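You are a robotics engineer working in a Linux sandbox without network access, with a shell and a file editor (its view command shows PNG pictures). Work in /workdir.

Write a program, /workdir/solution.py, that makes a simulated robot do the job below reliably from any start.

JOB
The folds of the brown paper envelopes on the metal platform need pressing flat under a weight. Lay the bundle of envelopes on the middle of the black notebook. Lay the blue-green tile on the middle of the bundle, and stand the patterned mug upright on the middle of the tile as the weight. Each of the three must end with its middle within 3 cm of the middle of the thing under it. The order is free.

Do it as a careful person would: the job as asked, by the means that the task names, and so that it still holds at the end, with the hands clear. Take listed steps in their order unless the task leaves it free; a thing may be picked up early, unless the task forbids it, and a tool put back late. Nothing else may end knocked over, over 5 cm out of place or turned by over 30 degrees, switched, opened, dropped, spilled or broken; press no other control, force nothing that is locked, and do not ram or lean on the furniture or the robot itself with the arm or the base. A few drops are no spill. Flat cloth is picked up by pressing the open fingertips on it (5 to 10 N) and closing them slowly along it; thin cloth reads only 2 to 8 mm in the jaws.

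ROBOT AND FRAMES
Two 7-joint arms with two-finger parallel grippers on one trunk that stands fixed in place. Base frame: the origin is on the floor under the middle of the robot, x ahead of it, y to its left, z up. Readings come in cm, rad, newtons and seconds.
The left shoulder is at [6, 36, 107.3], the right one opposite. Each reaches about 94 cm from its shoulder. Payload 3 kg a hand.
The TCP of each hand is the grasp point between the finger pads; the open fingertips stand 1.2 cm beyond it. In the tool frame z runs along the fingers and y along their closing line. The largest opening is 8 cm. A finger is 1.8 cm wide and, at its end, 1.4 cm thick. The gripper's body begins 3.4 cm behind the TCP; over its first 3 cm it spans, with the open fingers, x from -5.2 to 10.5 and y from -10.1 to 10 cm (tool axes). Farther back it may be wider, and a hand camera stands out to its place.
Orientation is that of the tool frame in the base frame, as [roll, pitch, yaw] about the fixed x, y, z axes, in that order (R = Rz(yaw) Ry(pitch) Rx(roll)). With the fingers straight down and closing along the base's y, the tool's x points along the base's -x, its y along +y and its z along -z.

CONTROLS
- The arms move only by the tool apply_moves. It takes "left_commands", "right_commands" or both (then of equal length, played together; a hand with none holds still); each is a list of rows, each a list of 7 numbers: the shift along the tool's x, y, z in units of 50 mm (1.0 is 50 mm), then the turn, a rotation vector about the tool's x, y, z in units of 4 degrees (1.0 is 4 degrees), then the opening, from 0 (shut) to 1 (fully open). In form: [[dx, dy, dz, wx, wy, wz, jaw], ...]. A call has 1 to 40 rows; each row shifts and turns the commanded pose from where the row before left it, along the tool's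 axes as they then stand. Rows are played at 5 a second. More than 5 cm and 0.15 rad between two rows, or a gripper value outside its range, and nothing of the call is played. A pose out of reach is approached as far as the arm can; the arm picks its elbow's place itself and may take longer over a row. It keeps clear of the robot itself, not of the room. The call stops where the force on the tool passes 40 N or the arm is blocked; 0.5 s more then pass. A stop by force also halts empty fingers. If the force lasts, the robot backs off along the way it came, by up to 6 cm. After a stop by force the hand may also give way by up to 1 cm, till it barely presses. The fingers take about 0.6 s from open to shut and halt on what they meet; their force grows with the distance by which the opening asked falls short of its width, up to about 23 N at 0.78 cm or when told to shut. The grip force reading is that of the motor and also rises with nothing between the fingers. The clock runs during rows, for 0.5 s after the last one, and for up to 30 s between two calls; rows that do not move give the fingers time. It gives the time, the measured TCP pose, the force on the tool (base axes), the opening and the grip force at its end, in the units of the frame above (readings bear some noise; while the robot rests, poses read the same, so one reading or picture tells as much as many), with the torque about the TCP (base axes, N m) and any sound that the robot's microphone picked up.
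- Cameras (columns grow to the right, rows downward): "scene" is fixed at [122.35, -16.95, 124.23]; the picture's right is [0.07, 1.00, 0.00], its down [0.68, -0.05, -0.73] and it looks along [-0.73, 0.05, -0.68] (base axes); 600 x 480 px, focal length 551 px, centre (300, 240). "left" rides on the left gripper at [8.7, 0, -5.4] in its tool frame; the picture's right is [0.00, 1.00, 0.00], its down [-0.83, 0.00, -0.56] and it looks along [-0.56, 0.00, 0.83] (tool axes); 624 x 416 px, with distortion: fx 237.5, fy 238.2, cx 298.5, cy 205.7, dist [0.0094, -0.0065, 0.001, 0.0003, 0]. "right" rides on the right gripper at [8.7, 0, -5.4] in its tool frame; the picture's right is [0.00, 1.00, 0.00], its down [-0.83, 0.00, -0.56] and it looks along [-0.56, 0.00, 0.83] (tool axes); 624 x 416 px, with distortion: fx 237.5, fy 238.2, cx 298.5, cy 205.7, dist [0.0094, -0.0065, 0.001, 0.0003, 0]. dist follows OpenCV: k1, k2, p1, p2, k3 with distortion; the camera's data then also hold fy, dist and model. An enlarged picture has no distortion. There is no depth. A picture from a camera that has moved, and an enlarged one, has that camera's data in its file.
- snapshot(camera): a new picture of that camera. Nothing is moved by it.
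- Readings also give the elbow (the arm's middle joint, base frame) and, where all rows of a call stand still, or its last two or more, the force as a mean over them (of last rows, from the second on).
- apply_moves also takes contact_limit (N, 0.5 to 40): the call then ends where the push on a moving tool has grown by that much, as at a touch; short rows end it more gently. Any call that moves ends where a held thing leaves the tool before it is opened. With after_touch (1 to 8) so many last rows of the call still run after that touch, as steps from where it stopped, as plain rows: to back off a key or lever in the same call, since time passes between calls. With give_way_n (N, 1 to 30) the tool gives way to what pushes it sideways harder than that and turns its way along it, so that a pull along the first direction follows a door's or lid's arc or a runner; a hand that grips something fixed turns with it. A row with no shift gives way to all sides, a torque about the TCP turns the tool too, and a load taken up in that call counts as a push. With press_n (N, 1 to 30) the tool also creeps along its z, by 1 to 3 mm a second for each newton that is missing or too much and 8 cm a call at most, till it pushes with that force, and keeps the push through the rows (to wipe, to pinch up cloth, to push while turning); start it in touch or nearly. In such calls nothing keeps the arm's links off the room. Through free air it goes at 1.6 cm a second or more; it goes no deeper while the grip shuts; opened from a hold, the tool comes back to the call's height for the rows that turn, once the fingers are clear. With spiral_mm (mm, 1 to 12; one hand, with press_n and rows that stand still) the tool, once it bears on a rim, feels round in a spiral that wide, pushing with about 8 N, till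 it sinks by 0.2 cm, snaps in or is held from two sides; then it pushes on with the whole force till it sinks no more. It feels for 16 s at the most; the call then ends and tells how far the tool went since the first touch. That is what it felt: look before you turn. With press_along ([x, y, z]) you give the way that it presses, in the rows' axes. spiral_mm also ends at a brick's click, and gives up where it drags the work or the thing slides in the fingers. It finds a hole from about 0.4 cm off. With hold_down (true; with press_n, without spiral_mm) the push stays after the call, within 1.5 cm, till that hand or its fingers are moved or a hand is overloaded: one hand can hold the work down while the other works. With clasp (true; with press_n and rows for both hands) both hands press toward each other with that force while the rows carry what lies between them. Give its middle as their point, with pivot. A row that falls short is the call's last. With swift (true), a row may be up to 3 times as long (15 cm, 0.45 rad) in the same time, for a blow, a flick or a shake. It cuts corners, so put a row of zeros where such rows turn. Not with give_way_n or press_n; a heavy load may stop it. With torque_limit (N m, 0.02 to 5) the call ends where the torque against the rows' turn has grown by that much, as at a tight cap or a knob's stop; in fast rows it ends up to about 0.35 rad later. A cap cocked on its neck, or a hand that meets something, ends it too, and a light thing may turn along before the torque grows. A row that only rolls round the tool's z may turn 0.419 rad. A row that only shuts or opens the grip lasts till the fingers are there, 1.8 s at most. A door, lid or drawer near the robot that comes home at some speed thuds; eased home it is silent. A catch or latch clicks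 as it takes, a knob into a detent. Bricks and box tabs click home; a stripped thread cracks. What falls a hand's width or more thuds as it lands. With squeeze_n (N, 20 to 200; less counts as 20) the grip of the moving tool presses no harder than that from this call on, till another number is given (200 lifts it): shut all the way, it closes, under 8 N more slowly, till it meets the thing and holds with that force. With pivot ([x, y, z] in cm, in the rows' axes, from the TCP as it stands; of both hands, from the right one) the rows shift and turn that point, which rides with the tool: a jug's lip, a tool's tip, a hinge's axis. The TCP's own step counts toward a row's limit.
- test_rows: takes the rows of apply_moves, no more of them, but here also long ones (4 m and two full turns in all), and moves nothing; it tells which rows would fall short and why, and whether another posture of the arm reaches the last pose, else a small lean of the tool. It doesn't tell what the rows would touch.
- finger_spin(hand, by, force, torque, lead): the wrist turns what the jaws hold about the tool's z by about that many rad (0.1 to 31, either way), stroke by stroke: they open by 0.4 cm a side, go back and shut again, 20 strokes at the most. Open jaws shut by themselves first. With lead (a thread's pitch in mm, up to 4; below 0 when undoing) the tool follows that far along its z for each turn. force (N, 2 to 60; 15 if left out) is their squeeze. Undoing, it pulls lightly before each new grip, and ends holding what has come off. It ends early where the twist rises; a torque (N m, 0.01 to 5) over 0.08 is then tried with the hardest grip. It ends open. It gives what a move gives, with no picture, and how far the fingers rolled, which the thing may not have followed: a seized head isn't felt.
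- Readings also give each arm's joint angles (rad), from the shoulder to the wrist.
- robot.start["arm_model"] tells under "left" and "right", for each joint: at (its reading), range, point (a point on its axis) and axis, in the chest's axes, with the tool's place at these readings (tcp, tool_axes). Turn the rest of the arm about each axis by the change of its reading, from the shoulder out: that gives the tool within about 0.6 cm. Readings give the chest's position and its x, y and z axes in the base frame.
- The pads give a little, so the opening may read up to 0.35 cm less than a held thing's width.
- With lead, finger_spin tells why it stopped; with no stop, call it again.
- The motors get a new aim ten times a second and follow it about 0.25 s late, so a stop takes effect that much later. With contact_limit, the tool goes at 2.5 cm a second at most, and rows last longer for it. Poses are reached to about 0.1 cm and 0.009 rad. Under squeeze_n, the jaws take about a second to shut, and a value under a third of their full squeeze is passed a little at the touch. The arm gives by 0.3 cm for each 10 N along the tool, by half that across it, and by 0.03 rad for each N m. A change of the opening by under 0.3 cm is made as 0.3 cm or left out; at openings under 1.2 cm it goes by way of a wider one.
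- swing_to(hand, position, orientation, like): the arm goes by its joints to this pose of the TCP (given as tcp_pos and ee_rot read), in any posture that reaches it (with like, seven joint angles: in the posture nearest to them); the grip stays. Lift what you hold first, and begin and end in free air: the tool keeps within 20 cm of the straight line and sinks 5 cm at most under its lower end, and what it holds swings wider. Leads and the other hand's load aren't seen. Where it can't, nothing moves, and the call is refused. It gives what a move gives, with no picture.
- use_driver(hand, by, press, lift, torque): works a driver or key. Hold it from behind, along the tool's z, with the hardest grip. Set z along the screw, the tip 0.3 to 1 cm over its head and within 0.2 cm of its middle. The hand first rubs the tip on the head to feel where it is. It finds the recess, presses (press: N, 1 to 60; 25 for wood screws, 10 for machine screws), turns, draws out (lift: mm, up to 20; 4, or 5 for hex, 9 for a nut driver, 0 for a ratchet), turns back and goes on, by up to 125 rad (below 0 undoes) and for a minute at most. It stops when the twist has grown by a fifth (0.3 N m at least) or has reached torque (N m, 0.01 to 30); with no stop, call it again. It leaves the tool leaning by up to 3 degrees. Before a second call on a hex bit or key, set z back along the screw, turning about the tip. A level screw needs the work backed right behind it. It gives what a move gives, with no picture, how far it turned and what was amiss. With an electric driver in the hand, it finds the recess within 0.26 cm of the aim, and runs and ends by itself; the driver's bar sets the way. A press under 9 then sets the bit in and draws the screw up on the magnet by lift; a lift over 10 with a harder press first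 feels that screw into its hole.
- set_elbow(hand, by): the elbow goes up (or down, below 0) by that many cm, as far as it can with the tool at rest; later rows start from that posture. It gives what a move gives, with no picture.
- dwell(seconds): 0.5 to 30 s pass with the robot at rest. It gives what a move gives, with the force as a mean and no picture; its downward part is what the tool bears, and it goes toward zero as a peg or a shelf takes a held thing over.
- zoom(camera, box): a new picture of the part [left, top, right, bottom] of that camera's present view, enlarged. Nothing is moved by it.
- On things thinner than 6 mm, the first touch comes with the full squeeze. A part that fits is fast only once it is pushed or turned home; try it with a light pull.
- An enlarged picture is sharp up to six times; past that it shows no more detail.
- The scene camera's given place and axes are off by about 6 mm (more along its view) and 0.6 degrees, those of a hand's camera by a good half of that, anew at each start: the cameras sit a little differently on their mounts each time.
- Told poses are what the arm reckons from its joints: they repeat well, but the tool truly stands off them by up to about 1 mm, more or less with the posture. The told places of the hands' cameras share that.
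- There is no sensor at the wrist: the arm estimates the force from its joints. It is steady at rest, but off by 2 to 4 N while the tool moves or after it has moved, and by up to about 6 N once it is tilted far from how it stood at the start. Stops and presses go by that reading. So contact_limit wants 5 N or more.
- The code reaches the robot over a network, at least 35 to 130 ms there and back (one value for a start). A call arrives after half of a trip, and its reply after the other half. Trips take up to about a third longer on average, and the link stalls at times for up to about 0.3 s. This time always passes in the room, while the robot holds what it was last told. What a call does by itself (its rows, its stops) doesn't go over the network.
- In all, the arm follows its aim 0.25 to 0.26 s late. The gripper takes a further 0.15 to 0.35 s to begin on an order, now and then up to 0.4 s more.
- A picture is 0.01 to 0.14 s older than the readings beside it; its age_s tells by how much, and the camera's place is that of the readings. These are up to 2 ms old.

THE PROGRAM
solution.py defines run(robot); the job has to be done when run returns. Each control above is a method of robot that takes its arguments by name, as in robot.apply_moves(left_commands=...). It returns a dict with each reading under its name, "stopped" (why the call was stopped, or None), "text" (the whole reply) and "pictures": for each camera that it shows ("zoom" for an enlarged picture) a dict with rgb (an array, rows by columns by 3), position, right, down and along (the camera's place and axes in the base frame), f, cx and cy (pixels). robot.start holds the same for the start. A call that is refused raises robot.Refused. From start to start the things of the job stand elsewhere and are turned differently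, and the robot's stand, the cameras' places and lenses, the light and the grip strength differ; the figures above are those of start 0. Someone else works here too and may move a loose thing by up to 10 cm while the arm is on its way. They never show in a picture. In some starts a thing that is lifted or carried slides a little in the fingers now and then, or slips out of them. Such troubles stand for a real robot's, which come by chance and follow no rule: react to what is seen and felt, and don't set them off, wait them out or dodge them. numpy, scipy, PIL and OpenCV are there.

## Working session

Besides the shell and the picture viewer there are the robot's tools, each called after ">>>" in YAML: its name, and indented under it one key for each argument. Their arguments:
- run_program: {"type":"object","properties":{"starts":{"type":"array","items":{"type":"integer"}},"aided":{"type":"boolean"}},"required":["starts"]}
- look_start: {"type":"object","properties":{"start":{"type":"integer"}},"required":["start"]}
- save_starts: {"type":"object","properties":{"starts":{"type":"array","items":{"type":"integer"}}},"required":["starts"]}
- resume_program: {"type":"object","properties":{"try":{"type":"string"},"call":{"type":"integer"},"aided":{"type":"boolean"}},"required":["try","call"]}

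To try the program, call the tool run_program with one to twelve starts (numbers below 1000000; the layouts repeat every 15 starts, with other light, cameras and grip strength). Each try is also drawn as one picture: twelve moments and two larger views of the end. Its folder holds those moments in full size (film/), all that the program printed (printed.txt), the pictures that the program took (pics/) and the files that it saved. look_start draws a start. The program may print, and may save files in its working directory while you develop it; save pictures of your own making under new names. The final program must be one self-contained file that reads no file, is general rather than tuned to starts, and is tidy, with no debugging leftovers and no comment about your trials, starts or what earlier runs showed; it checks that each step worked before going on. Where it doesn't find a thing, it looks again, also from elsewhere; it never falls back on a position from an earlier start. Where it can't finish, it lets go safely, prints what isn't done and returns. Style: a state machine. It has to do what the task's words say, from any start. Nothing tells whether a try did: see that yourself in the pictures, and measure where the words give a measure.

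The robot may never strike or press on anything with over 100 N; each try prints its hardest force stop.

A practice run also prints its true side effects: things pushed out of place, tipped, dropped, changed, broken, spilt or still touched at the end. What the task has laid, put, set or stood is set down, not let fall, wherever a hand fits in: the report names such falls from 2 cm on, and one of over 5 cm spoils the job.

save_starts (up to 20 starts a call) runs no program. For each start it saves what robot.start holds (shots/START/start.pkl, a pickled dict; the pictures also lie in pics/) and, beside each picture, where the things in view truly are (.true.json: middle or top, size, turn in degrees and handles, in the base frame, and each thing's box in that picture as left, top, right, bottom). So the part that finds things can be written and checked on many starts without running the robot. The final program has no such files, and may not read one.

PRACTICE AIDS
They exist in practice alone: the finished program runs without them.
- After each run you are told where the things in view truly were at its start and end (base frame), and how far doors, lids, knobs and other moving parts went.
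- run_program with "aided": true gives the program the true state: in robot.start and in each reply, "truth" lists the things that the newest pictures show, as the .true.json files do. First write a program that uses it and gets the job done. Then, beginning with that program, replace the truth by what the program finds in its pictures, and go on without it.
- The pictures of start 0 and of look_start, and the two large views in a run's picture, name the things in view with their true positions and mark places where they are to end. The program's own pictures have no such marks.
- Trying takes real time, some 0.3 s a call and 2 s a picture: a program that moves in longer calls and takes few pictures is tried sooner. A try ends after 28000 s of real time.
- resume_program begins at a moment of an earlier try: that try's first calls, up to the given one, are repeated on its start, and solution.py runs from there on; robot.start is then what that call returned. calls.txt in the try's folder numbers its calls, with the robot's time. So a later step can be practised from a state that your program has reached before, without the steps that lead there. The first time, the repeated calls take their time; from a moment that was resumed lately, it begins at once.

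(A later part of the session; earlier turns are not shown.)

```bash
cd /workdir && cat > dev/print_only.py <<'EOF'
def run(robot):
    s = robot.start
    print("stopped:", s.get("stopped"))
    for hand in ("left", "right"):
        print(hand, s[hand + "_tcp_pos"], s[hand + "_ee_rot"], s[hand + "_ft_force"], s[hand + "_gripper_width"], s[hand + "_gripper_force"])
    print([l for l in s["text"].split("\n") if "sound" in l or "thud" in l])
    tr = robot.snapshot(camera="scene").get("truth", [])
    for t in (tr["things"] if isinstance(tr, dict) else tr):
        if "mug" in t["name"] or "bundle" in t["name"]:
            print({k: v for k, v in t.items() if k in ("name", "centre", "yaw", "tilt", "size")})
EOF
cp dev/print_only.py solution.py; grep -h "sag" runs/*/trace.txt | awk '$2>0.2{print $2}' | sort -n | tr '\n' ' '; echo; grep -l "" runs/*/trace.txt | wc -l; grep -c "left the tool" runs/*/trace.txt | grep -v ":0"
```

```text
[ [ [ [ [ [ [ [ [-0.1 [-0.1 [-0.1 [-0.1 [-0.1 [-0.1 [-0.1 [-0.1 [-0.1 [-0.1 [-0.1 [-0.1 [-0.1 [-0.1 [-0.1 [-0.1 [-0.1 [-0.1 [-0.1 [-0.1 [-0.1 [-0.1 [-0.1 [-0.1 [-0.1 [-0.1 [-0.1 [-0.1 [-0.1 [-0.1 [-0.1 [-0.1 [-0.1 [-0.1 [-0.1 [-0.1 [-0.1 [-0.1 [-0.1 [-0.1 [-0.1 [-0.1 [-0.1 [-0.1 [-0.1 [-0.1 [-0.1 [-0.1 [-0.1 [-0.1 [-0.1 [-0.1 [-0.1 [-0.1 [-0.1 [-0.1 [-0.1 [-0.1 [-0.1 [-0.1 [-0.1 [-0.1 [-0.1 [-0.1 [-0.1 [-0.1 [-0.1 [-0.1 [-0.1 [-0.1 [-0.1 [-0.1 [-0.1 [-0.1 [-0.1 [-0.1 [-0.1 [-0.1 [-0.1 [-0.1 [-0.1 [-0.1 [-0.1 [-0.1 [-0.1 [-0.2 [-0.2 [-0.2 [-0.2 [-0.2 [-0.2 [-0.2 [-0.2 [-0.2 [-0.2 [-0.2 [-0.2 [-0.2 [-0.2 [-0.2 [-0.2 [-0.2 [-0.2 [-0.2 [-0.2 [-0.2 [-0.2 [-0.2 [-0.2 [-0.3 [-0.3 [-0.3 [0. [0. [0. [0. [0. [0. [0. [0. [0. [0. [0. [0. [0. [0. [0. [0. [0. [0. [0. [0. [0. [0. [0. [0. [0. [0. [0. [0. [0. [0. [0. [0. [0. [0. [0. [0. [0. [0. [0. [0. [0.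 [0. [0. [0. [0. [0. [0. [0. [0. [0. [0. [0. [0. [0. [0. [0. [0. [0. [0. [0. [0. [0. [0. [0. [0. [0. [0. [0. [0. [0. [0. [0. [0. [0. [0. [0. [0. [0. [0. [0. [0. [0. [0. [0. [0. [0. [0. [0. [0. [0. [0. [0. [0. [0. [0. [0. [0. [0. [0. [0. [0. [0. [0. [0. [0. [0. [0. [0. [0. [0. [0. [0. [0. [0. [0. [0. [0. [0. [0. [0. [0. [0. [0. [0. [0. [0. [0. [0. [0. [0. [0. [0.1 [0.1 [0.1 [0.1 [0.1 [0.1 [0.1 [0.1 [0.1 [0.1 [0.1 [0.1 [0.1 [0.1 [0.1 [0.1 [0.1 [0.1 [0.1 [0.1 [0.1 [0.1 [0.1 [0.1 [0.1 [0.1 [0.1 [0.1 [0.1 [0.1 [0.1 [0.1 [0.1 [0.1 [0.1 [0.1 [0.1 [0.1 [0.1 [0.1 [0.1 [0.1 [0.1 [0.1 [0.1 [0.1 [0.1 [0.1 [0.1 [0.1 [0.1 [0.1 [0.1 [0.1 [0.1 [0.1 [0.1 [0.1 [0.1 [0.1 [0.1 [0.1 [0.1 [0.1 [0.1 [0.1 [0.1 [0.1 [0.1 [0.1 [0.1 [0.1 [0.1 [0.1 [0.1 [0.1 [0.1 [0.1 [0.1 [0.1 [0.1 [0.1 [0.1 [0.1 [0.1 [0.1 [0.1 [0.1 [0.1 [0.1 [0.1 [0.1 [0.1 [0.1 [0.1 [0.1 [0.1 [0.2 [0.2 [0.2 [0.2 [0.2 [0.2 [0.2 [0.2 [0.2 [0.2 [0.2 [0.2 [0.2 [0.2 [0.2 [0.2 [0.2 [0.3 [0.3 [0.3 [0.4 [0.5 [0.6 [0.7 [0.7 [0.8 [0.8 [0.9 [1.2 [1.3 [1.4 [1.5 [1.5 [1.6 0.3000000000000001 0.4000000000000001 0.6000000000000001 0.8 1.2 1.5 
120
runs/012_start7/trace.txt:2
runs/013_start10/trace.txt:1
runs/013_start9/trace.txt:3
runs/017_start20/trace.txt:2
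runs/017_start23/trace.txt:2
runs/018_start3/trace.txt:1
runs/019_start4/trace.txt:6
runs/019_start6/trace.txt:1
runs/019_start7/trace.txt:1
runs/019_start9/trace.txt:1
runs/021_start25/trace.txt:2
runs/021_start28/trace.txt:1
runs/021_start31/trace.txt:3
runs/021_start32/trace.txt:1
runs/022_start30/trace.txt:1
runs/022_start38/trace.txt:1
runs/023_start0/trace.txt:1
runs/023_start14/trace.txt:1
runs/024_start1/trace.txt:1
runs/024_start14/trace.txt:2
runs/025_start3/trace.txt:1
runs/025_start4/trace.txt:3
runs/025_start6/trace.txt:1
runs/025_start7/trace.txt:1
runs/026_start0/trace.txt:1
runs/026_start12/trace.txt:1
runs/028_start47/trace.txt:2
runs/028_start49/trace.txt:1
runs/028_start53/trace.txt:1
runs/028_start56/trace.txt:1
runs/046_start73021/trace.txt:1
```

>>> resume_program:
  try: "047_start2011"
  call: 186
  aided: true

```text
start 2011: the program ran to its end; ended at 242 s after 1 calls; force stops 0; side effects: site mug is still touched; picture: runs/048_start2011/film.png
truly, at the start (base frame, cm): bundle of envelopes middle [56.9, -7.7, 57.5], turned 45.0 degrees; notebook middle [46.6, 8.4, 57.5], turned 45.0 degrees; glazed tile middle [74.0, -24.7, 57.2], turned 45.0 degrees; patterned mug middle [35.9, 23.9, 62.1], turned 127.0 degrees
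truly, at the end (base frame, cm): bundle of envelopes middle [46.6, 9.1, 58.8], turned 24.0 degrees; notebook middle [46.6, 8.4, 57.5], turned 45.0 degrees; glazed tile middle [46.5, 9.2, 59.9], turned 2.0 degrees; patterned mug middle [35.8, 24.1, 65.7], turned 126.0 degrees; hop-up platform middle [51.6, -1.4, 28.4], turned -60.0 degrees
stopped: None
left [54.06, 44.05, 87.91] [3.136, 0.251, 1.502] [0.2, 0.9, 0.9] 7.98 0.0
right [39.27, 19.33, 70.08] [3.032, 0.002, -2.532] [0.4, 0.4, -3.7] 0.59 29.7
[]
{'name': 'bundle of envelopes', 'centre': [46.6, 9.1, 58.8], 'size': [22.4, 11.4, 1.4], 'yaw': 24.0, 'tilt': 0}
{'name': 'patterned mug', 'centre': [35.8, 24.1, 65.7], 'size': [12.5, 8.6, 10.5], 'yaw': 126.0, 'tilt': 1}
```

>>> resume_program:
  try: "047_start2011"
  call: 190
  aided: true

```text
start 2011: the program ran to its end; ended at 244 s after 1 calls; force stops 0; side effects: site mug is still touched; picture: runs/049_start2011/film.png
truly, at the start (base frame, cm): bundle of envelopes middle [56.9, -7.7, 57.5], turned 45.0 degrees; notebook middle [46.6, 8.4, 57.5], turned 45.0 degrees; glazed tile middle [74.0, -24.7, 57.2], turned 45.0 degrees; patterned mug middle [35.9, 23.9, 62.1], turned 127.0 degrees
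truly, at the end (base frame, cm): bundle of envelopes middle [46.6, 9.1, 58.8], turned 24.0 degrees; notebook middle [46.6, 8.4, 57.5], turned 45.0 degrees; glazed tile middle [46.5, 9.2, 59.9], turned 2.0 degrees; patterned mug middle [35.8, 24.1, 66.9], turned 126.0 degrees; hop-up platform middle [51.6, -1.4, 28.4], turned -60.0 degrees
stopped: None
left [54.05, 44.04, 87.91] [3.136, 0.251, 1.502] [0.3, 0.8, 1.0] 7.98 0.0
right [39.26, 19.3, 71.27] [3.03, 0.002, -2.532] [2.2, -0.5, -4.1] 0.59 29.7
[]
{'name': 'bundle of envelopes', 'centre': [46.6, 9.1, 58.8], 'size': [22.4, 11.4, 1.4], 'yaw': 24.0, 'tilt': 0}
{'name': 'patterned mug', 'centre': [35.8, 24.1, 66.9], 'size': [12.5, 8.6, 10.5], 'yaw': 126.0, 'tilt': 1}
```

>>> resume_program:
  try: "047_start2001"
  call: 51
  aided: true

```text
start 2001: the program ran to its end; ended at 74 s after 1 calls; force stops 1, the hardest at 40 N; side effects: hop up is still touched; picture: runs/050_start2001/film.png
truly, at the start (base frame, cm): bundle of envelopes middle [63.0, -9.4, 57.5], turned 45.0 degrees; notebook middle [49.8, 2.7, 57.5], turned 42.0 degrees; glazed tile middle [75.7, -24.2, 57.2], turned 45.0 degrees; patterned mug middle [34.8, 17.9, 62.1], turned 127.0 degrees
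truly, at the end (base frame, cm): bundle of envelopes middle [63.0, -9.4, 57.5], turned 45.0 degrees; notebook middle [49.8, 2.7, 57.5], turned 42.0 degrees; glazed tile middle [75.7, -24.2, 57.2], turned 45.0 degrees; patterned mug middle [34.8, 17.9, 62.1], turned 127.0 degrees; hop-up platform middle [58.7, -1.4, 28.4], turned -60.0 degrees
stopped: stopped in row 3 (right hand): the force on the tool passed its limit at 40 N (the readings are from after the stop); the commanded pose is now the measured one
left [66.98, 3.18, 58.19] [3.141, 0.14, 1.574] [0.6, -1.5, 0.7] 3.02 0.7
right [59.36, -21.41, 58.17] [-3.141, 0.145, -1.569] [0.2, -0.5, 3.3] 3.02 0.5
[]
{'name': 'bundle of envelopes', 'centre': [63.0, -9.4, 57.5], 'size': [22.4, 11.4, 1.4], 'yaw': 45.0, 'tilt': 0}
{'name': 'patterned mug', 'centre': [34.8, 17.9, 62.1], 'size': [12.5, 8.6, 10.5], 'yaw': 127.0, 'tilt': 0}
```

```bash
cd /workdir && cp dev/final_v2.py solution.py && md5sum solution.py && sed -n 229,470p solution.py
```

```text
e96634f4497c4d7783fedde28e1b6292  solution.py
class View:
    """A picture of a hand's camera, and where the points of the base frame lie in it."""

    def __init__(self, picture, offset=0.0):
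        self.picture = picture
        self.position = picture["position"] + offset
        self.axes = np.array([picture["right"], picture["down"], picture["along"]])
        self.colour = np.log(blur(picture["rgb"].astype(np.float32), 0.7) + 4)
        self.free = np.ones(self.colour.shape[:2], np.float32)  # 0 where something is in the way
        self.likeness = {}

    def pixels(self, points):
        own = (points - self.position) @ self.axes.T
        x, y = np.moveaxis(own[..., :2] / np.maximum(own[..., 2:], 0.01), -1, 0)
        k1, k2, p1, p2, k3 = self.picture["dist"]
        square = np.minimum(x * x + y * y, 4.0)
        gain = 1 + square * (k1 + square * (k2 + square * k3))
        column = self.picture["f"] * (x * gain + 2 * p1 * x * y + p2 * (square + 2 * x * x))
        row = self.picture["fy"] * (y * gain + 2 * p2 * x * y + p1 * (square + 2 * y * y))
        return np.stack([self.picture["cx"] + column, self.picture["cy"] + row], -1) - 0.5

    def sample(self, image, points):
        """The image's values at a 2-D array of points, and which of them are in plain sight."""
        pixels = self.pixels(points).clip(-9, 9999).astype(np.float32)
        return (cv2.remap(image, pixels, None, cv2.INTER_LINEAR, borderMode=cv2.BORDER_REPLICATE),
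                cv2.remap(self.free, pixels, None, cv2.INTER_LINEAR) > 0.99)

    def distance(self, points):
        return np.linalg.norm(points - self.position, axis=-1)

    def steep(self, points):
        """Which points are seen from high enough to tell where on a level surface they lie."""
        return self.position[2] - points[..., 2] > 0.33 * self.distance(points)

    def hide(self, points, margin):
        """Leave out what lies behind the hull of these points, and a margin in pixels round it."""
        points = points[(points - self.position) @ self.axes[2] > 1.0]
        if len(points):
            hull = cv2.convexHull(self.pixels(points).round().astype(np.int32))
            cv2.fillConvexPoly(self.free, hull, 0)
            cv2.polylines(self.free, [hull], True, 0, 2 * margin)

    def platform_colour(self, platform):
        colours, seen = self.sample(self.colour, plane(platform, *SIZE[PLATFORM][:2], 0.5))
        colours = colours[seen]
        return np.median(colours[colours[:, 1] >= np.percentile(colours[:, 1], 70)], 0)

    def rate_colours(self, reference):
        """Rate each pixel from -1 to 1 for each flat thing, by its colour beside that of the platform."""
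        red, green, blue = np.moveaxis(self.colour - reference, -1, 0)
        greenness = (green - red - 0.2) / 0.2
        ratings = {TILE: greenness, BUNDLE: (red - blue + 0.2 * np.maximum(green, -0.4) - 0.14) / 0.13,
                   NOTEBOOK: np.minimum((blue - red - 0.22 * green - 0.24) / 0.14, -1.5 * greenness)}
        self.likeness = {name: rating.clip(-1, 1) for name, rating in ratings.items()}


def plane(frame, length, width, cell):
    """A grid of points round a frame's origin; its columns run along x and its rows along y."""
    xs, ys = (cell * np.arange(-int(side / 2 / cell), int(side / 2 / cell) + 1) for side in (length, width))
    return carry_points(frame, np.stack(np.broadcast_arrays(xs[None], ys[:, None], 0.0), -1))


def unit(vectors):
    return vectors / np.linalg.norm(vectors, axis=-1, keepdims=True)


def along_line(line, spacing):
    """Points spread along a line of straight pieces, and the line's direction at each."""
    points, directions = [], []
    for start, end in zip(line, line[1:]):
        count = int(np.linalg.norm(end - start) / spacing) + 1
        points.append(start + np.outer((np.arange(count) + 0.5) / count, end - start))
        directions.append(np.tile(unit(end - start), (count, 1)))
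    return np.vstack(points), np.vstack(directions)


def blur(image, sigma):
    return cv2.GaussianBlur(image, (0, 0), sigma)


def grain(image, floor):
    """Each pixel's edge as a complex number: twice the gradient's angle, and a strength that nears 1 over `floor`."""
    gradient = np.atleast_3d(cv2.Sobel(image, -1, 1, 0) + 1j * cv2.Sobel(image, -1, 0, 1)) / 8
    return (gradient ** 2).sum(-1) / ((np.abs(gradient) ** 2).sum(-1) + floor ** 2)


def correlate(image, kernel):
    return cv2.filter2D(image.astype(np.float32), -1, kernel.astype(np.float32), borderType=cv2.BORDER_CONSTANT)


def rectangle_kernel(name, turn, cell):
    length, width, _ = SIZE[name]
    points = plane(pose(yaw=-turn), *[np.hypot(length, width) + cell] * 2, cell)
    return np.clip(0.5 - box_distance(points, length / 2, width / 2) / cell, 0, 1) * cell ** 2


def peak(scores, grid):
    index = np.unravel_index(scores.argmax(), scores.shape)
    return scores[index], grid[index]


def find_edges(view, image, points, directions, reach):
    """Where the image drops on the way out across an outline that runs counter-clockwise as it is seen.

    Returns the points that have a clear edge within reach, the ways out, the offsets along them and weights.
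    """
    outward = unit(np.cross(directions, view.position - points))
    offsets = np.linspace(-1.25 * reach, 1.25 * reach, 61)
    profiles, seen = view.sample(image, points[:, None] + offsets[:, None] * outward[:, None])
    step = np.r_[np.ones(6), 0, -np.ones(6)] / 6
    drops = ndimage.correlate1d(profiles, step, mode="nearest") * ndimage.minimum_filter1d(seen, 13, mode="constant")
    # Of several drops, the outline's is the one with the most of the thing before it and the least after it.
    filled = np.cumsum(profiles * seen, 1) / 12
    best = (drops + np.where(drops > 0, filled - filled.max(1, keepdims=True), -np.inf)).argmax(1)
    clear = drops[np.arange(len(best)), best] > 0.6
    return points[clear], outward[clear], offsets[best[clear]], (20 / view.distance(points[clear])) ** 4


def fit_edges(edges, middle, stiffness, tolerance):
    """The shift, and the turn about the upright through `middle`, that take an outline onto its edges."""
    points, outward, offsets, weights = (np.concatenate(part) for part in zip(*edges))
    rows = np.column_stack([outward, np.cross(points - middle, outward)[:, 2]])
    motion, trust = np.zeros(4), weights
    for _ in range(6):
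        motion = np.linalg.solve(rows.T * trust @ rows + np.diag(stiffness), rows.T * trust @ offsets)
        trust = weights / (1 + ((rows @ motion - offsets) / tolerance) ** 2)
    return motion[:3], motion[3]


def mount_offset(tool, pictures, openings):
    """How far a hand's camera sits off its told place, in the tool's axes.

    What differs between two pictures with different openings are the fingers, whose places are known.
    """
    first, second = (View(picture) for picture in pictures)
    change = first.colour - second.colour
    fingers = np.minimum(np.linalg.norm(change - np.median(change, (0, 1)), axis=-1) / 0.3 - 1, 1).astype(np.float32)
    outlines = []
    for opening, side in itertools.product(openings, (1, -1)):
        front, inner = FINGER_HALF_WIDTH, opening / 2 - EDGE_SPREAD
        line = np.array([[front, inner + 1.0, PAD_END], [front, inner, PAD_END], [-front, inner, PAD_END],
                         [-front, inner, PAD_BACK], [-front, inner + 0.6, PAD_BACK]]) * [1, side, 1]
        outlines.append(along_line(carry_points(tool, line[::side]), 0.1))
    points, directions = (np.vstack(part) for part in zip(*outlines))
    offset = np.zeros(3)
    for reach in (0.9, 0.5, 0.3, 0.2):
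        edges = find_edges(View(pictures[0], offset), fingers, points, directions, reach)
        offset -= fit_edges([edges], tool[:3, 3], (1, 1, 1, 1e9), reach / 5)[0]
    return offset @ tool[:3, :3]


def level_of_best_match(views, frame):
    """The height at which the two cameras' pictures agree over the largest area."""
    greys = [blur(view.colour[..., 1], 1.3) for view in views]
    grid = plane(frame, 90, 110, 0.5)

    def area(z):
        images, seen = zip(*(view.sample(grey, grid + z * UP) for view, grey in zip(views, greys)))
        first, second = (image - blur(image, 4) for image in images)
        match = blur(2 * first * second, 3) / blur(first ** 2 + second ** 2 + 1e-3, 3)
        return np.sum(np.maximum(match - 0.5, 0) * seen[0] * seen[1])

    return max(np.arange(35.0, 80.0, 0.5), key=area)


def search_platform(views):
    """The pose of the platform's top, known by the ribs along it, or None."""
    frame, cell = pose((55, 0, 0)), 0.25
    grid = plane(shifted(frame, level_of_best_match(views, frame) * UP), 110, 130, cell)
    ribs = []
    for view in views:
        colours, seen = view.sample(view.colour, grid)
        ribs.append(ndimage.gaussian_filter(grain(colours, 0.04) * seen, 3)[::4, ::4])
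    best = (0.0, None, None)
    for yaw in np.radians(np.arange(-180, 0, 1.5)):
        across = np.max([(-rib * np.exp(-2j * yaw)).real for rib in ribs], 0)
        scores = correlate(np.maximum(across - 0.3, 0), rectangle_kernel(PLATFORM, yaw, 4 * cell))
        score, middle = peak(scores, grid[::4, ::4])
        if score > best[0]:
            best = (score, middle, yaw)
    return pose(best[1], yaw=best[2]) if best[0] > 100 else None


def wall_marks(view, place):
    """The level edges on the side of the mug that faces the camera, unrolled and scaled to a length of one."""
    wall, eye = MUG_WALL[..., :2], local_points(place, view.position)[:2]
    facing = np.sum(unit(wall) * unit(eye - wall), -1) > 0.45
    colours, seen = view.sample(view.colour, carry_points(place, MUG_WALL))
    marks = np.tanh(np.gradient(blur(colours[..., 1], 1.5), axis=0) / 0.04) * seen * facing
    return marks / (np.linalg.norm(marks) + 1e-6)


def mug_sag(view, place, marks):
    """How far the mug hangs below this place, by the marks that it showed when it was gripped."""
    sags = np.arange(-0.3, 3.0, 0.1)
    matches = np.array([np.sum(wall_marks(view, shifted(place, -sag * UP)) * marks) for sag in sags])
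    return sags[matches.argmax()] if matches.max() > 0.25 else 0.0


class Eyes:
    """Finds the platform and the things on it with the hands' cameras."""

    def __init__(self, arms):
        self.arms = arms
        self.mount = {hand: np.zeros(3) for hand in HANDS}
        self.platform = None
        self.references = []  # the platform's colour in each camera
        self.things = {}
        self.weight_at = dict.fromkeys(STACK, (0, 0))  # which way each thing was seen to tip
        self.votes = {}  # for each place from which the mug was seen, the scores of its handle's bearings

    def calibrate(self):
        openings, pictures = [], []
        for opening in (1.5, JAW_MAX):
            self.arms.set_jaws(HANDS, opening)
            self.arms.hold_still(HANDS, 2)
            openings.append({hand: self.arms.width(hand) for hand in HANDS})
            pictures.append({hand: self.arms.picture(hand) for hand in HANDS})
        for hand in HANDS:
            self.mount[hand] = mount_offset(self.arms.tool(hand), [each[hand] for each in pictures],
                                            [each[hand] for each in openings])

    def view(self, hand):
        """A new picture of a hand's camera, with both hands left out."""
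        view = View(self.arms.picture(hand), self.arms.tool(hand)[:3, :3] @ self.mount[hand])
        for other in HANDS:
            parts = [finger_points(self.arms.width(other), side) for side in (1, -1)] + [GRIPPER_BODY]
            for part in parts + ([GRIPPER_CAMERA, WRIST] if other != hand else []):
                view.hide(carry_points(self.arms.tool(other), part), 5)
        return view

    def views(self):
        return [self.view(hand) for hand in HANDS]

    def find_platform(self):
        views = self.views()
        self.platform = search_platform(views)
        if self.platform is not None:
            self.references = [view.platform_colour(self.platform) for view in views]
        return self.platform is not None

    def look(self, closely=(), roughly=(), slack=0.0):
```

```bash
cd /workdir && sed -n 182,197p runs/047_start2011/calls.txt; echo; tail -8 runs/049_start2011/calls.txt; ls runs/047_start2011/pics | tail -32 | grep png | tr '\n' ' '; ls runs/047_start2011/film; python3 - <<'EOF'
import glob
from PIL import Image
fs=[f for f in sorted(glob.glob('/workdir/runs/047_start2011/pics/*.png')) if int(f.split('/')[-1][:3])>=184][:6]
print(fs)
W=Image.new('RGB',(624*3,416*2))
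for i,f in enumerate(fs): W.paste(Image.open(f),(624*(i%3),416*(i//3)))
W.save('/workdir/tmp/m2011.png')
EOF
cp dev/print_only.py solution.py
```

```text
182 231.3 s apply_moves
183 237.3 s apply_moves
184 239.3 s apply_moves
185 239.4 s snapshot
186 242.0 s apply_moves
187 242.0 s snapshot
188 242.2 s snapshot
189 242.3 s snapshot
190 243.5 s apply_moves
191 244.7 s apply_moves
192 246.7 s apply_moves
193 248.1 s apply_moves
194 249.5 s apply_moves
195 250.2 s apply_moves
196 255.0 s apply_moves
197 255.1 s snapshot

184 239.3 s apply_moves
185 239.4 s snapshot
186 242.0 s apply_moves
187 242.0 s snapshot
188 242.2 s snapshot
189 242.3 s snapshot
190 243.6 s apply_moves
191 243.6 s snapshot
209_left.png 210_right.png 215_right.png 218_right.png 219_left.png 220_right.png 229_left.png 230_right.png 232_left.png 233_right.png 235_left.png 236_right.png 238_left.png 239_right.png 241_left.png 242_right.png 00_0s.png
01_18s.png
02_38s.png
03_58s.png
04_76s.png
05_93s.png
06_111s.png
07_136s.png
08_160s.png
09_192s.png
10_228s.png
11_263s.png
['/workdir/runs/047_start2011/pics/184_left.png', '/workdir/runs/047_start2011/pics/185_right.png', '/workdir/runs/047_start2011/pics/194_left.png', '/workdir/runs/047_start2011/pics/195_right.png', '/workdir/runs/047_start2011/pics/199_left.png', '/workdir/runs/047_start2011/pics/200_right.png']
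```

>>> resume_program:
  try: "047_start2011"
  call: 191
  aided: true

```text
start 2011: the program ran to its end; ended at 245 s after 1 calls; force stops 0; side effects: site mug is still touched; picture: runs/051_start2011/film.png
truly, at the start (base frame, cm): bundle of envelopes middle [56.9, -7.7, 57.5], turned 45.0 degrees; notebook middle [46.6, 8.4, 57.5], turned 45.0 degrees; glazed tile middle [74.0, -24.7, 57.2], turned 45.0 degrees; patterned mug middle [35.9, 23.9, 62.1], turned 127.0 degrees
truly, at the end (base frame, cm): bundle of envelopes middle [46.6, 9.1, 58.8], turned 24.0 degrees; notebook middle [46.6, 8.4, 57.5], turned 45.0 degrees; glazed tile middle [46.5, 9.2, 59.9], turned 2.0 degrees; patterned mug middle [35.8, 24.1, 66.9], turned 126.0 degrees; hop-up platform middle [51.6, -1.4, 28.4], turned -60.0 degrees
stopped: None
left [54.06, 44.04, 87.91] [3.136, 0.251, 1.502] [0.2, 1.0, 1.0] 7.98 0.1
right [39.27, 19.3, 71.26] [3.03, 0.002, -2.533] [2.0, -0.6, -4.2] 0.59 29.7
[]
{'name': 'bundle of envelopes', 'centre': [46.6, 9.1, 58.8], 'size': [22.4, 11.4, 1.4], 'yaw': 24.0, 'tilt': 0}
{'name': 'patterned mug', 'centre': [35.8, 24.1, 66.9], 'size': [12.5, 8.6, 10.5], 'yaw': 126.0, 'tilt': 1}
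```

>>> resume_program:
  try: "047_start2011"
  call: 192
  aided: true

```text
start 2011: the program ran to its end; ended at 247 s after 1 calls; force stops 0; side effects: none; picture: runs/052_start2011/film.png
truly, at the start (base frame, cm): bundle of envelopes middle [56.9, -7.7, 57.5], turned 45.0 degrees; notebook middle [46.6, 8.4, 57.5], turned 45.0 degrees; glazed tile middle [74.0, -24.7, 57.2], turned 45.0 degrees; patterned mug middle [35.9, 23.9, 62.1], turned 127.0 degrees
truly, at the end (base frame, cm): bundle of envelopes middle [46.6, 9.1, 58.8], turned 24.0 degrees; notebook middle [46.6, 8.4, 57.5], turned 45.0 degrees; glazed tile middle [46.5, 9.2, 59.9], turned 2.0 degrees; patterned mug middle [35.6, 23.8, 62.1], turned 127.0 degrees; hop-up platform middle [51.6, -1.4, 28.4], turned -60.0 degrees
stopped: None
left [54.05, 44.04, 87.92] [3.135, 0.25, 1.502] [0.2, 0.9, 1.0] 7.98 0.1
right [39.29, 19.36, 71.32] [3.03, -0.007, -2.533] [0.4, 0.5, -0.9] 3.18 0.1
[]
{'name': 'bundle of envelopes', 'centre': [46.6, 9.1, 58.8], 'size': [22.4, 11.4, 1.4], 'yaw': 24.0, 'tilt': 0}
{'name': 'patterned mug', 'centre': [35.6, 23.8, 62.1], 'size': [12.5, 8.6, 10.5], 'yaw': 127.0, 'tilt': 0}
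```

```bash
cd /workdir && cp dev/final_v2.py solution.py && md5sum solution.py && sed -n 470,686p solution.py
```

```text
e96634f4497c4d7783fedde28e1b6292  solution.py
    def look(self, closely=(), roughly=(), slack=0.0):
        """Measure some things closely and check that others have stayed. Returns the names of those seen.

        They are taken from the top one down, as each may hide the next. A flat thing counts as moved
        only if it is seen farther than `slack` from its last place.
        """
        views, seen = self.views(), set()
        for view, reference in zip(views, self.references):
            view.rate_colours(reference)
        for name in reversed(STACK):
            if name in (*closely, *roughly):
                close = name in closely
                place = self.find_mug(views, close) if name == MUG else self.find_flat(name, views, close, slack)
                if place is not None:
                    self.things[name] = place
                    seen.add(name)
            for view in views:
                for part in self.solids(name):
                    view.hide(part, 1)
        for name in STACK:
            if name in seen:
                place = self.things[name]
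                self.things[name] = self.resting(name, place[:3, 3], yaw_of(place), self.weight_at[name])
        return seen

    def expect(self, name, place):
        """Take note that the hands have brought a thing to a place."""
        self.things[name] = place
        if name == MUG:
            self.votes = {"hand": 2.0 * np.exp(-(wrap(BEARINGS - yaw_of(place)) / 0.25) ** 2)}

    def forget(self, names):
        self.things = {name: place for name, place in self.things.items() if name not in names}

    def correct_level(self, rise):
        self.platform = shifted(self.platform, rise * UP)
        self.things = {name: shifted(place, rise * UP) for name, place in self.things.items()}
        self.votes = {}

    def handle_known(self):
        votes = sum(self.votes.values())
        rivals = np.abs(wrap(BEARINGS - BEARINGS[votes.argmax()])) > 0.5
        return votes.max() - votes[rivals].max() > 1.3

    def resting(self, name, position, yaw, weight_at=(0, 0)):
        return at_rest(name, *position[:2], yaw, self.things, self.platform[2, 3], weight_at)

    def lying_on(self, name):
        return [other for other in STACK[STACK.index(name) + 1:]
                if other in self.things and len(overlap(other, self.things[other], name, self.things[name]))]

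    def solids(self, name):
        if name not in self.things:
            return []
        if name == MUG:
            parts = [MUG_BODY, *HANDLE_PIECES]
        else:
            parts = [np.vstack([body_points(name), body_points(name) + SIZE[name][2] * UP])]
        return [carry_points(self.things[name], part) for part in parts]

    def search_grid(self, z, cell, margin):
        """A level grid over the platform and a margin round it, and each point's distance outside the platform."""
        length, width, _ = SIZE[PLATFORM]
        grid = plane(self.platform, length + 2 * margin, width + 2 * margin, cell)
        outside = box_distance(local_points(self.platform, grid), length / 2, width / 2)
        return grid + (z - self.platform[2, 3]) * UP, outside

    def find_flat(self, name, views, closely, slack):
        z = self.things[name][2, 3] if name in self.things else self.platform[2, 3]
        for _ in range(2):
            place = self.search_flat(name, views, z + SIZE[name][2], slack)
            if place is None or abs(place[2, 3] - z) < 0.5:
                break
            z = place[2, 3]
        if place is None or (place is self.things.get(name) and not closely):
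            return place
        fits, tilts = [], []
        for weight_at in TIPPINGS:
            start = self.resting(name, place[:3, 3], yaw_of(place), weight_at)
            if all(start[:3, 2] @ tilt < np.cos(0.05) for tilt in tilts):
                tilts.append(start[:3, 2])
                fits.append(self.fit_flat(name, start, views, weight_at))
        _, place, self.weight_at[name] = max(fits, key=lambda fit: fit[0])
        return place

    def fit_flat(self, name, place, views, weight_at):
        """Draw a flat thing's outline onto its edges. Returns how much of it fits, the pose and `weight_at`."""
        for reach in (1.2, 0.7, 0.4):
            edges = self.flat_edges(name, place, views, reach)
            shift, turn = fit_edges(edges, place[:3, 3], (0.05, 0.05, 1e9, 2), reach / 4)
            place = self.resting(name, place[:3, 3] + shift, yaw_of(place) + turn, weight_at)
        fit = sum(np.sum(np.sqrt(weights) / (1 + (offsets / 0.15) ** 2))
                  for _, _, offsets, weights in self.flat_edges(name, place, views, 0.5))
        return fit, place, weight_at

    def search_flat(self, name, views, z, slack, cell=0.4):
        """The place at which a flat thing covers the most of its colour, or None if too little of that shows."""
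        grid, outside = self.search_grid(z, cell, 9)
        evidence, seen = np.full(outside.shape, -1.0), np.zeros(outside.shape, bool)
        for view in views:
            likeness, shown = view.sample(view.likeness[name], grid)
            shown &= view.steep(grid)
            evidence, seen = np.where(shown, np.maximum(evidence, likeness), evidence), seen | shown
        evidence *= seen
        evidence = np.minimum(evidence, np.where(outside < 1, 1, 0.1))
        matches = [(*peak(correlate(evidence, rectangle_kernel(name, turn, cell)) * (outside < 0), grid), turn)
                   for turn in np.radians(np.arange(0, 180, 5))]
        _, middle, turn = max(matches, key=lambda match: match[0])
        length, width, _ = SIZE[name]

        def cover(place):
            """The share of the thing's area that each cell of the grid has, if the thing lies there."""
            inside = np.clip(0.5 - box_distance(local_points(place, grid), length / 2, width / 2) / cell, 0, 1)
            return inside * cell ** 2 / (length * width)

        best, before = pose(middle, yaw=yaw_of(self.platform) + turn), self.things.get(name)
        new = cover(best)
        clear = np.sum(evidence * new) > max(0.18 if slack else 0.1, 0.4 * np.sum(seen * new))
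        if before is not None:
            # A thing that was moved shows where it was not before, and no longer where it was.
            old = cover(before)
            gained, left = np.sum(evidence * np.maximum(new - old, 0)), np.sum(evidence * np.maximum(old - new, 0))
            if not clear or gained - max(left, 5 * left) < 0.05 or apart(best, before) < slack:
                shows = np.sum(evidence * old) > max(0.03, 0.2 * np.sum(seen * old))
                covered = np.sum(seen * old) < 0.25 and self.lying_on(name)
                return before if shows or covered else None
            best = best @ pose(yaw=np.pi * (best[:3, 0] @ before[:3, 0] < 0))
        return self.resting(name, middle, yaw_of(best)) if clear else None

    @staticmethod
    def flat_edges(name, place, views, reach):
        low, high = COLOURED[name]
        top = carry_points(place, corners(name, high, 0.1))
        points, directions = along_line(np.vstack([top, top[0]]), 0.4)
        edges = []
        for view in views:
            side_shows = np.sum(np.cross(directions, place[:3, 2]) * (view.position - points), 1) > 0
            outline = points - np.outer(side_shows, (high - low) * place[:3, 2])
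            found, outward, offsets, weights = find_edges(view, view.likeness[name], outline, directions, reach)
            edges.append((found, outward, offsets, weights * view.steep(found)))
        return edges

    def find_mug(self, views, closely):
        """The mug's pose from the nearest view that shows its rim, or None."""
        before, found = self.things.get(MUG), []
        for view in views:
            score, middle = self.search_mug(view, before)
            place, distance = self.resting(MUG, middle, 0.0), view.distance(middle)
            stayed = before is not None and apart(before, place) < max(MOVED, 0.05 * distance)
            if score > (0.45 if stayed else 0.6) and distance < 55:
                found.append((distance, view, place, stayed))
        if not found:
            return None
        _, _, nearest, stayed = min(found, key=lambda match: match[0])
        if stayed and not closely:
            return before
        if not stayed:
            self.votes = {}
        for _, view, place, _ in found:
            if apart(place, nearest) < MOVED:
                self.votes[tuple((view.position / 8).round())] = self.handle_scores(view, place)
        return nearest @ pose(yaw=BEARINGS[sum(self.votes.values()).argmax()])

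    def search_mug(self, view, before):
        """The score and the middle of the best rim in a view. The mug's last height is tried first."""
        if before is not None:
            score, middle = self.search_rim(view, before[2, 3])
            if score > 0.6 and apart(before, pose(middle)) < MOVED:
                return score, middle
        _, middle = max((self.search_rim(view, self.platform[2, 3] + rise) for rise in (0, 1.2, 2.4, 3.5)),
                        key=lambda match: match[0])
        return self.search_rim(view, self.resting(MUG, middle, 0.0)[2, 3])

    @staticmethod
    def edges_without_ribs(view, grid, cell):
        """The edges on a grid whose rows run along the platform, less those that run on along a row."""
        colours, seen = view.sample(view.colour, grid)
        edges, seen = grain(colours, 0.025), ndimage.binary_erosion(seen)
        ribs = ndimage.median_filter(np.minimum(edges.real, 0), (1, int(12 / cell)))
        return (edges - ribs) * seen, seen

    def search_rim(self, view, foot_z, cell=0.2):
        """How well a ring of edges fits the rim of a mug that stands at this height, and where."""
        grid, outside = self.search_grid(foot_z + SIZE[MUG][2], cell, 5)
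        colours, seen = view.sample(view.colour, grid)
        edges = grain(colours, 0.025) * ndimage.binary_erosion(seen)
        spots = plane(np.eye(4), 2 * MUG_RADIUS + 1, 2 * MUG_RADIUS + 1, cell)
        ring = np.clip(2 - np.abs(np.hypot(spots[..., 0], spots[..., 1]) - RIM_RADIUS) / cell, 0, 1)
        angle = 2 * np.arctan2(spots[..., 1], spots[..., 0])
        scores = correlate(edges.real, ring * np.cos(angle)) + correlate(edges.imag, ring * np.sin(angle))
        return peak(scores / ring.sum() * (outside < 0), grid)

    def handle_scores(self, view, place, cell=0.15):
        """For each bearing, how well the edges in the picture follow the outline of a handle that points that way."""
        frame = pose(carry_points(place, (0, 0, HANDLE_LINE[0, 2])), yaw=yaw_of(self.platform))
        grid, eye = plane(frame, 30, 30, cell), local_points(frame, view.position)
        edges, seen = self.edges_without_ribs(view, grid, cell)

        def silhouette(parts):
            mask = np.zeros(seen.shape, np.float32)
            for part in parts:
                own = local_points(frame, part)
                cells = (eye + (own - eye) * eye[2] / (eye[2] - own[:, 2:]))[:, :2] / cell + len(mask) // 2
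                cv2.fillConvexPoly(mask, cv2.convexHull(cells.round().astype(np.int32)), 1)
            return mask

        seen &= ndimage.maximum_filter(silhouette([carry_points(place, MUG_BODY)]), 5) == 0
        scores = []
        for bearing in BEARINGS:
            mask = silhouette(carry_points(place @ pose(yaw=bearing), HANDLE_PIECES))
            outline = grain(blur(mask, 0.7), 0.3) * seen
            length = np.abs(outline).sum() * cell
            scores.append(((edges * outline.conj()).real.sum() * cell - 0.1 * length) / np.sqrt(length + 4))
        return np.array(scores)


# ---------------------------------------------------------------- arms
```

View /workdir/tmp/m2011.png

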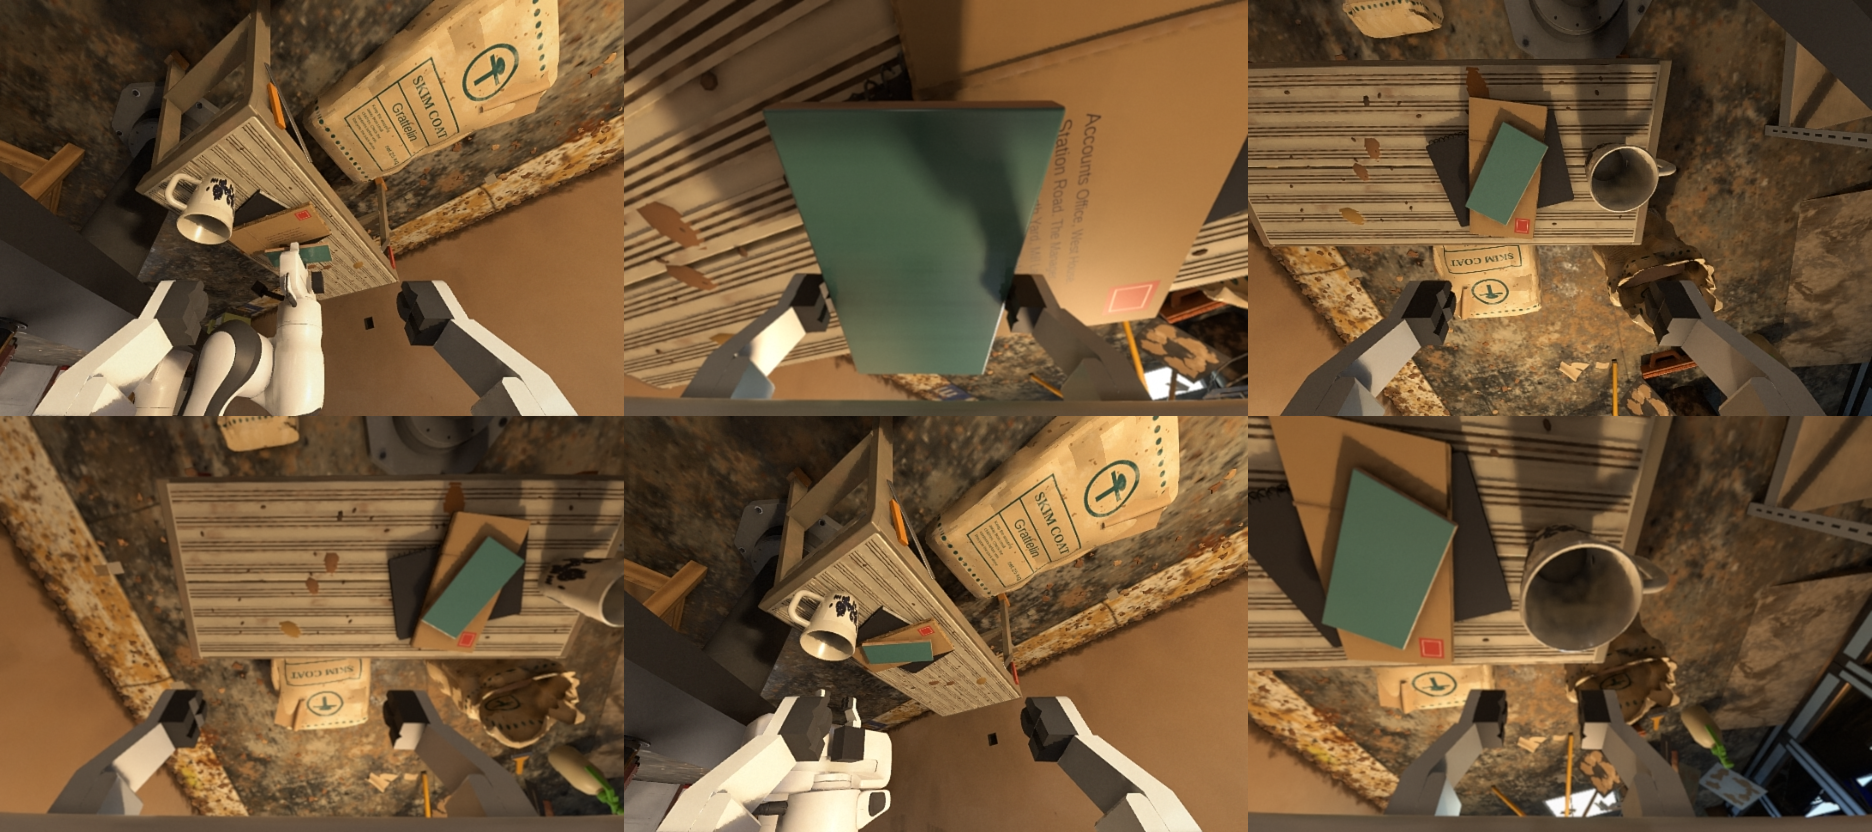

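```bash
cd /workdir && python3 - <<'EOF'
import glob
from PIL import Image
fs=[f for f in sorted(glob.glob('/workdir/runs/047_start2011/pics/*.png')) if int(f.split('/')[-1][:3])>=215][:6]
print(fs)
W=Image.new('RGB',(624*3,416*2))
for i,f in enumerate(fs): W.paste(Image.open(f),(624*(i%3),416*(i//3)))
W.save('/workdir/tmp/m2011.png')
EOF
sed -n 876,1040p solution.py
```

```text
['/workdir/runs/047_start2011/pics/215_right.png', '/workdir/runs/047_start2011/pics/218_right.png', '/workdir/runs/047_start2011/pics/219_left.png', '/workdir/runs/047_start2011/pics/220_right.png', '/workdir/runs/047_start2011/pics/229_left.png', '/workdir/runs/047_start2011/pics/230_right.png']


def tile_grips():
    """Across the width; a shallow grip serves where the tile leans on something."""
    for hand, offset, rise, heading, lean in itertools.product(
            HANDS, (0, -2, 2, -3.5, 3.5), (0, 0.25), (0, np.pi), np.radians([0, 10, 20, -10])):
        tool = {hand: tips_at(np.array([offset, 0, TIP_CLEARANCE + rise]), heading, lean)}
        yield Grip(tool, tool, JAW_MAX, 0.4 * abs(offset) + 15 * rise + 2 * abs(lean) + 0.5 * (lean < 0))


def mug_grips():
    """One finger inside the rim and one outside; the lean makes the mug hang upright."""
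    for hand, bearing, way in itertools.product(HANDS, np.radians(np.arange(70, 291, 22)), (1, -1)):
        wall = pose(yaw=bearing) @ pose((MUG_RADIUS - 0.3, 0, SIZE[MUG][2]), pitch=MUG_LEAN)
        tool = {hand: wall @ tool_down((0, 0, -MUG_GRIP_DEPTH), way * np.pi / 2)}
        yield Grip(tool, tool, MUG_OPENING, 0.3 * abs(bearing - np.pi))


def sliding_grips(name, place):
    """Upright fingertips on top of a flat thing, round its middle or near one of its edges."""
    length, width, height = SIZE[name]
    spots = [(0, 0)] + [(x * (length / 2 - 3.0), y * (width / 2 - 1.3)) for x in (-1, 0, 1) for y in (-1, 1)]
    for hand, spot, quarter, lean in itertools.product(HANDS, spots, range(4), np.radians([0, 15])):
        middle = spot == (0, 0)
        if place[2, 2] > 0.999 if middle else quarter % 2:
            tool = tips_at(carry_points(place, (*spot, height)), yaw_of(place) + quarter * np.pi / 2, lean)
            tools = {hand: np.linalg.inv(place) @ tool}
            yield Grip(tools, tools, width / 2 if middle else 1.5, 2 * lean + 2 * (not middle) + 0.1 * abs(spot[0]))


GRIPS = {BUNDLE: list(bundle_grips()), TILE: list(tile_grips()), MUG: list(mug_grips())}


def room_for_fingers(tool, things):
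    """How far a shut hand is from the things, whichever way the mug's handle points."""
    points = carry_points(tool, hand_points(0.0))
    return min(clearance(points, things), np.hypot(*(points - things[MUG][:3, 3])[:, :2].T).min() - HANDLE_REACH)


def bare_spot(platform, things):
    """A hand, and a pose in which its shut fingers touch the platform well clear of the things."""
    options = []
    for hand, spot in itertools.product(HANDS, lattice(np.arange(-27, 28, 3), (-8, -4, 0, 4, 8), [0])):
        point = carry_points(platform, spot)
        tool = tips_at(point, easy_heading(hand, point), 0.0)
        score = min(room_for_fingers(tool, things), 6.0) + min(reach_margin(hand, tool), 8.0)
        options.append((score + 0.02 * SIDE[hand] * point[1], hand, tool))
    return max(options, key=lambda option: option[0])[1:]


class Planner:
    """Chooses grips and goals that the arms reach and that keep clear of the other things."""

    def __init__(self, platform, things, name):
        self.platform, self.name, self.place = platform, name, things[name]
        self.others = {other: place for other, place in things.items() if other != name}
        self.body = body_points(name)

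    def resting(self, x, y, yaw):
        return at_rest(self.name, x, y, yaw, self.others, self.platform[2, 3])

    def ease(self, grip, places):
        """How well the hands fit round the thing at these places; -inf if they do not."""
        points = hand_points(grip.opening)
        room = reach = np.inf
        for place in places:
            tools = {hand: place @ tool for hand, tool in grip.around.items()}
            if len(tools) == 2 and tools["left"][1, 3] - tools["right"][1, 3] < 9:
                return -np.inf
            for hand, tool in tools.items():
                reach = min(reach, reach_margin(hand, tool))
                spots = carry_points(tool, points)
                if spots[:, 2].min() < self.platform[2, 3] - 0.05:
                    return -np.inf
                room = min(room, clearance(spots, self.others))
            if room < LEAST_ROOM or reach < LEAST_REACH:
                return -np.inf
        return 1.5 * min(room, 2.0) + 0.5 * min(reach, 5.0) + 0.03 * min(reach, 20.0) - grip.cost

    def best_ease(self, place):
        return max(self.ease(grip, [place]) for grip in GRIPS[self.name])

    def goals_on(self, base):
        """Poses on the middle of the thing below, each with the cost of lying that way."""
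        x, y = base[:2, 3]
        for turn in np.radians(np.arange(-180, 180, 10)):
            yaw = yaw_of(base) + turn
            if self.name == MUG:
                # Both the cup's axis and the middle of cup and handle end near the tile's middle.
                yield self.resting(x - 0.8 * np.cos(yaw), y - 0.8 * np.sin(yaw), yaw), 0.3 * abs(np.sin(turn))
            else:
                yield self.resting(x, y, yaw), (1.5 * abs(np.sin(turn)) if self.name == TILE else 0.0)

    def goals_aside(self):
        """Free poses on the bare platform, the roomiest first."""
        spots = []
        for spot, turn in itertools.product(lattice(np.arange(-28, 29, 4), (-6, -3, 0, 3, 6), [0]), (0, 0.6, -0.6)):
            goal = pose(carry_points(self.platform, spot), yaw=yaw_of(self.place) + turn)
            room = clearance(carry_points(goal, [*self.body, (0, 0, 0)]), self.others)
            if room > 1.0:
                spots.append((goal, 0.03 * apart(goal, self.place) - 0.4 * min(room, 12.0)))
        return sorted(spots, key=lambda spot: spot[1])[:25]

    def carry(self, goals, grips=None):
        """The best way to carry the thing to one of the goals, or None."""
        grips = [grip for grip in grips or GRIPS[self.name] if self.ease(grip, [self.place]) > -np.inf]
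        flats = [carry_points(place, corners(other, SIZE[other][2]))[:, 2].max()
                 for other, place in self.others.items() if other != MUG]
        carry_z = max(self.place[2, 3], *flats) + CARRY_CLEARANCE
        best = None
        for goal, cost in goals:
            turn = abs(wrap(yaw_of(goal) - yaw_of(self.place)))
            if turn > np.radians(100):
                continue
            ends = [pose((*place[:2, 3], carry_z), yaw=yaw_of(place)) for place in (self.place, goal)]
            way = [blend(*ends, share) for share in np.linspace(0, 1, 7)]
            room = min(clearance(carry_points(place, self.body), self.others) for place in way[1:])
            if room < LEAST_ROOM:
                continue
            for grip in grips:
                score = self.ease(grip, [goal, self.place, *way[1:]]) + min(room, 2.0) - cost - 0.4 * turn
                if score > (best.score if best else -np.inf):
                    best = Plan(self.name, grip, self.place, goal, carry_z, score)
        return best

    def room_on_platform(self, points):
        """Least level distance of points from the other things, however high the points are."""
        return clearance(points * [1, 1, 0] + self.platform[2, 3] * UP, self.others)

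    def slide(self):
        """The best short slide along the platform after which the thing can be gripped, or None.

        The fingers press only over the bare platform, or they would drag along what lies under the thing.
        """
        def room_at(place):
            return self.room_on_platform(carry_points(place, self.body))

        pressings = []
        for grip in sliding_grips(self.name, self.place):
            tool, = grip.around.values()
            tips = carry_points(self.place @ tool, [(0, side * grip.opening / 2, TIP) for side in (1, -1)])
            if self.room_on_platform(tips) > 1.5 and self.ease(grip, [self.place]) > -np.inf:
                pressings.append((grip, tips[:, 2].mean() - self.platform[2, 3]))
        options = []
        for length, direction, turn in itertools.product((2, 3.5, 5, 7, 10, 14), np.radians(np.arange(0, 360, 30)),
                                                         np.radians([0, 15, -15])):
            step = length * np.array([np.cos(direction), np.sin(direction), 0])
            goal = shifted(self.place, step) @ pose(yaw=turn)
            spot = local_points(self.platform, goal[:3, 3])
            if box_distance(spot, *np.array(SIZE[PLATFORM][:2]) / 2) > -6.0 or room_at(goal) < 0.5:
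                continue
            way = [room_at(blend(self.place, goal, share)) for share in (0.15, 0.3, 0.5, 0.75)]
            if min(way) >= min(room_at(self.place), 0.5) - 0.05:
                ease = self.best_ease(self.resting(*goal[:2, 3], yaw_of(goal)))
                options.append((ease - 0.2 * length - 2 * abs(turn) - 0.05 * abs(spot[1]), step, turn))
        for score, step, turn in sorted(options, key=lambda option: -option[0])[:10]:
            goal = shifted(self.place, step)
            goal[:3, :3] = pose(yaw=turn)[:3, :3] @ goal[:3, :3]
            way = [blend(self.place, goal, share) for share in (0, 0.5, 1)]
            ease, grip = max(((self.ease(grip, way) - 4 * height, grip) for grip, height in pressings),
                             key=lambda option: option[0], default=(-np.inf, None))
            if score + ease > -np.inf:
                return Plan(self.name, grip, self.place, goal)
        return None
```

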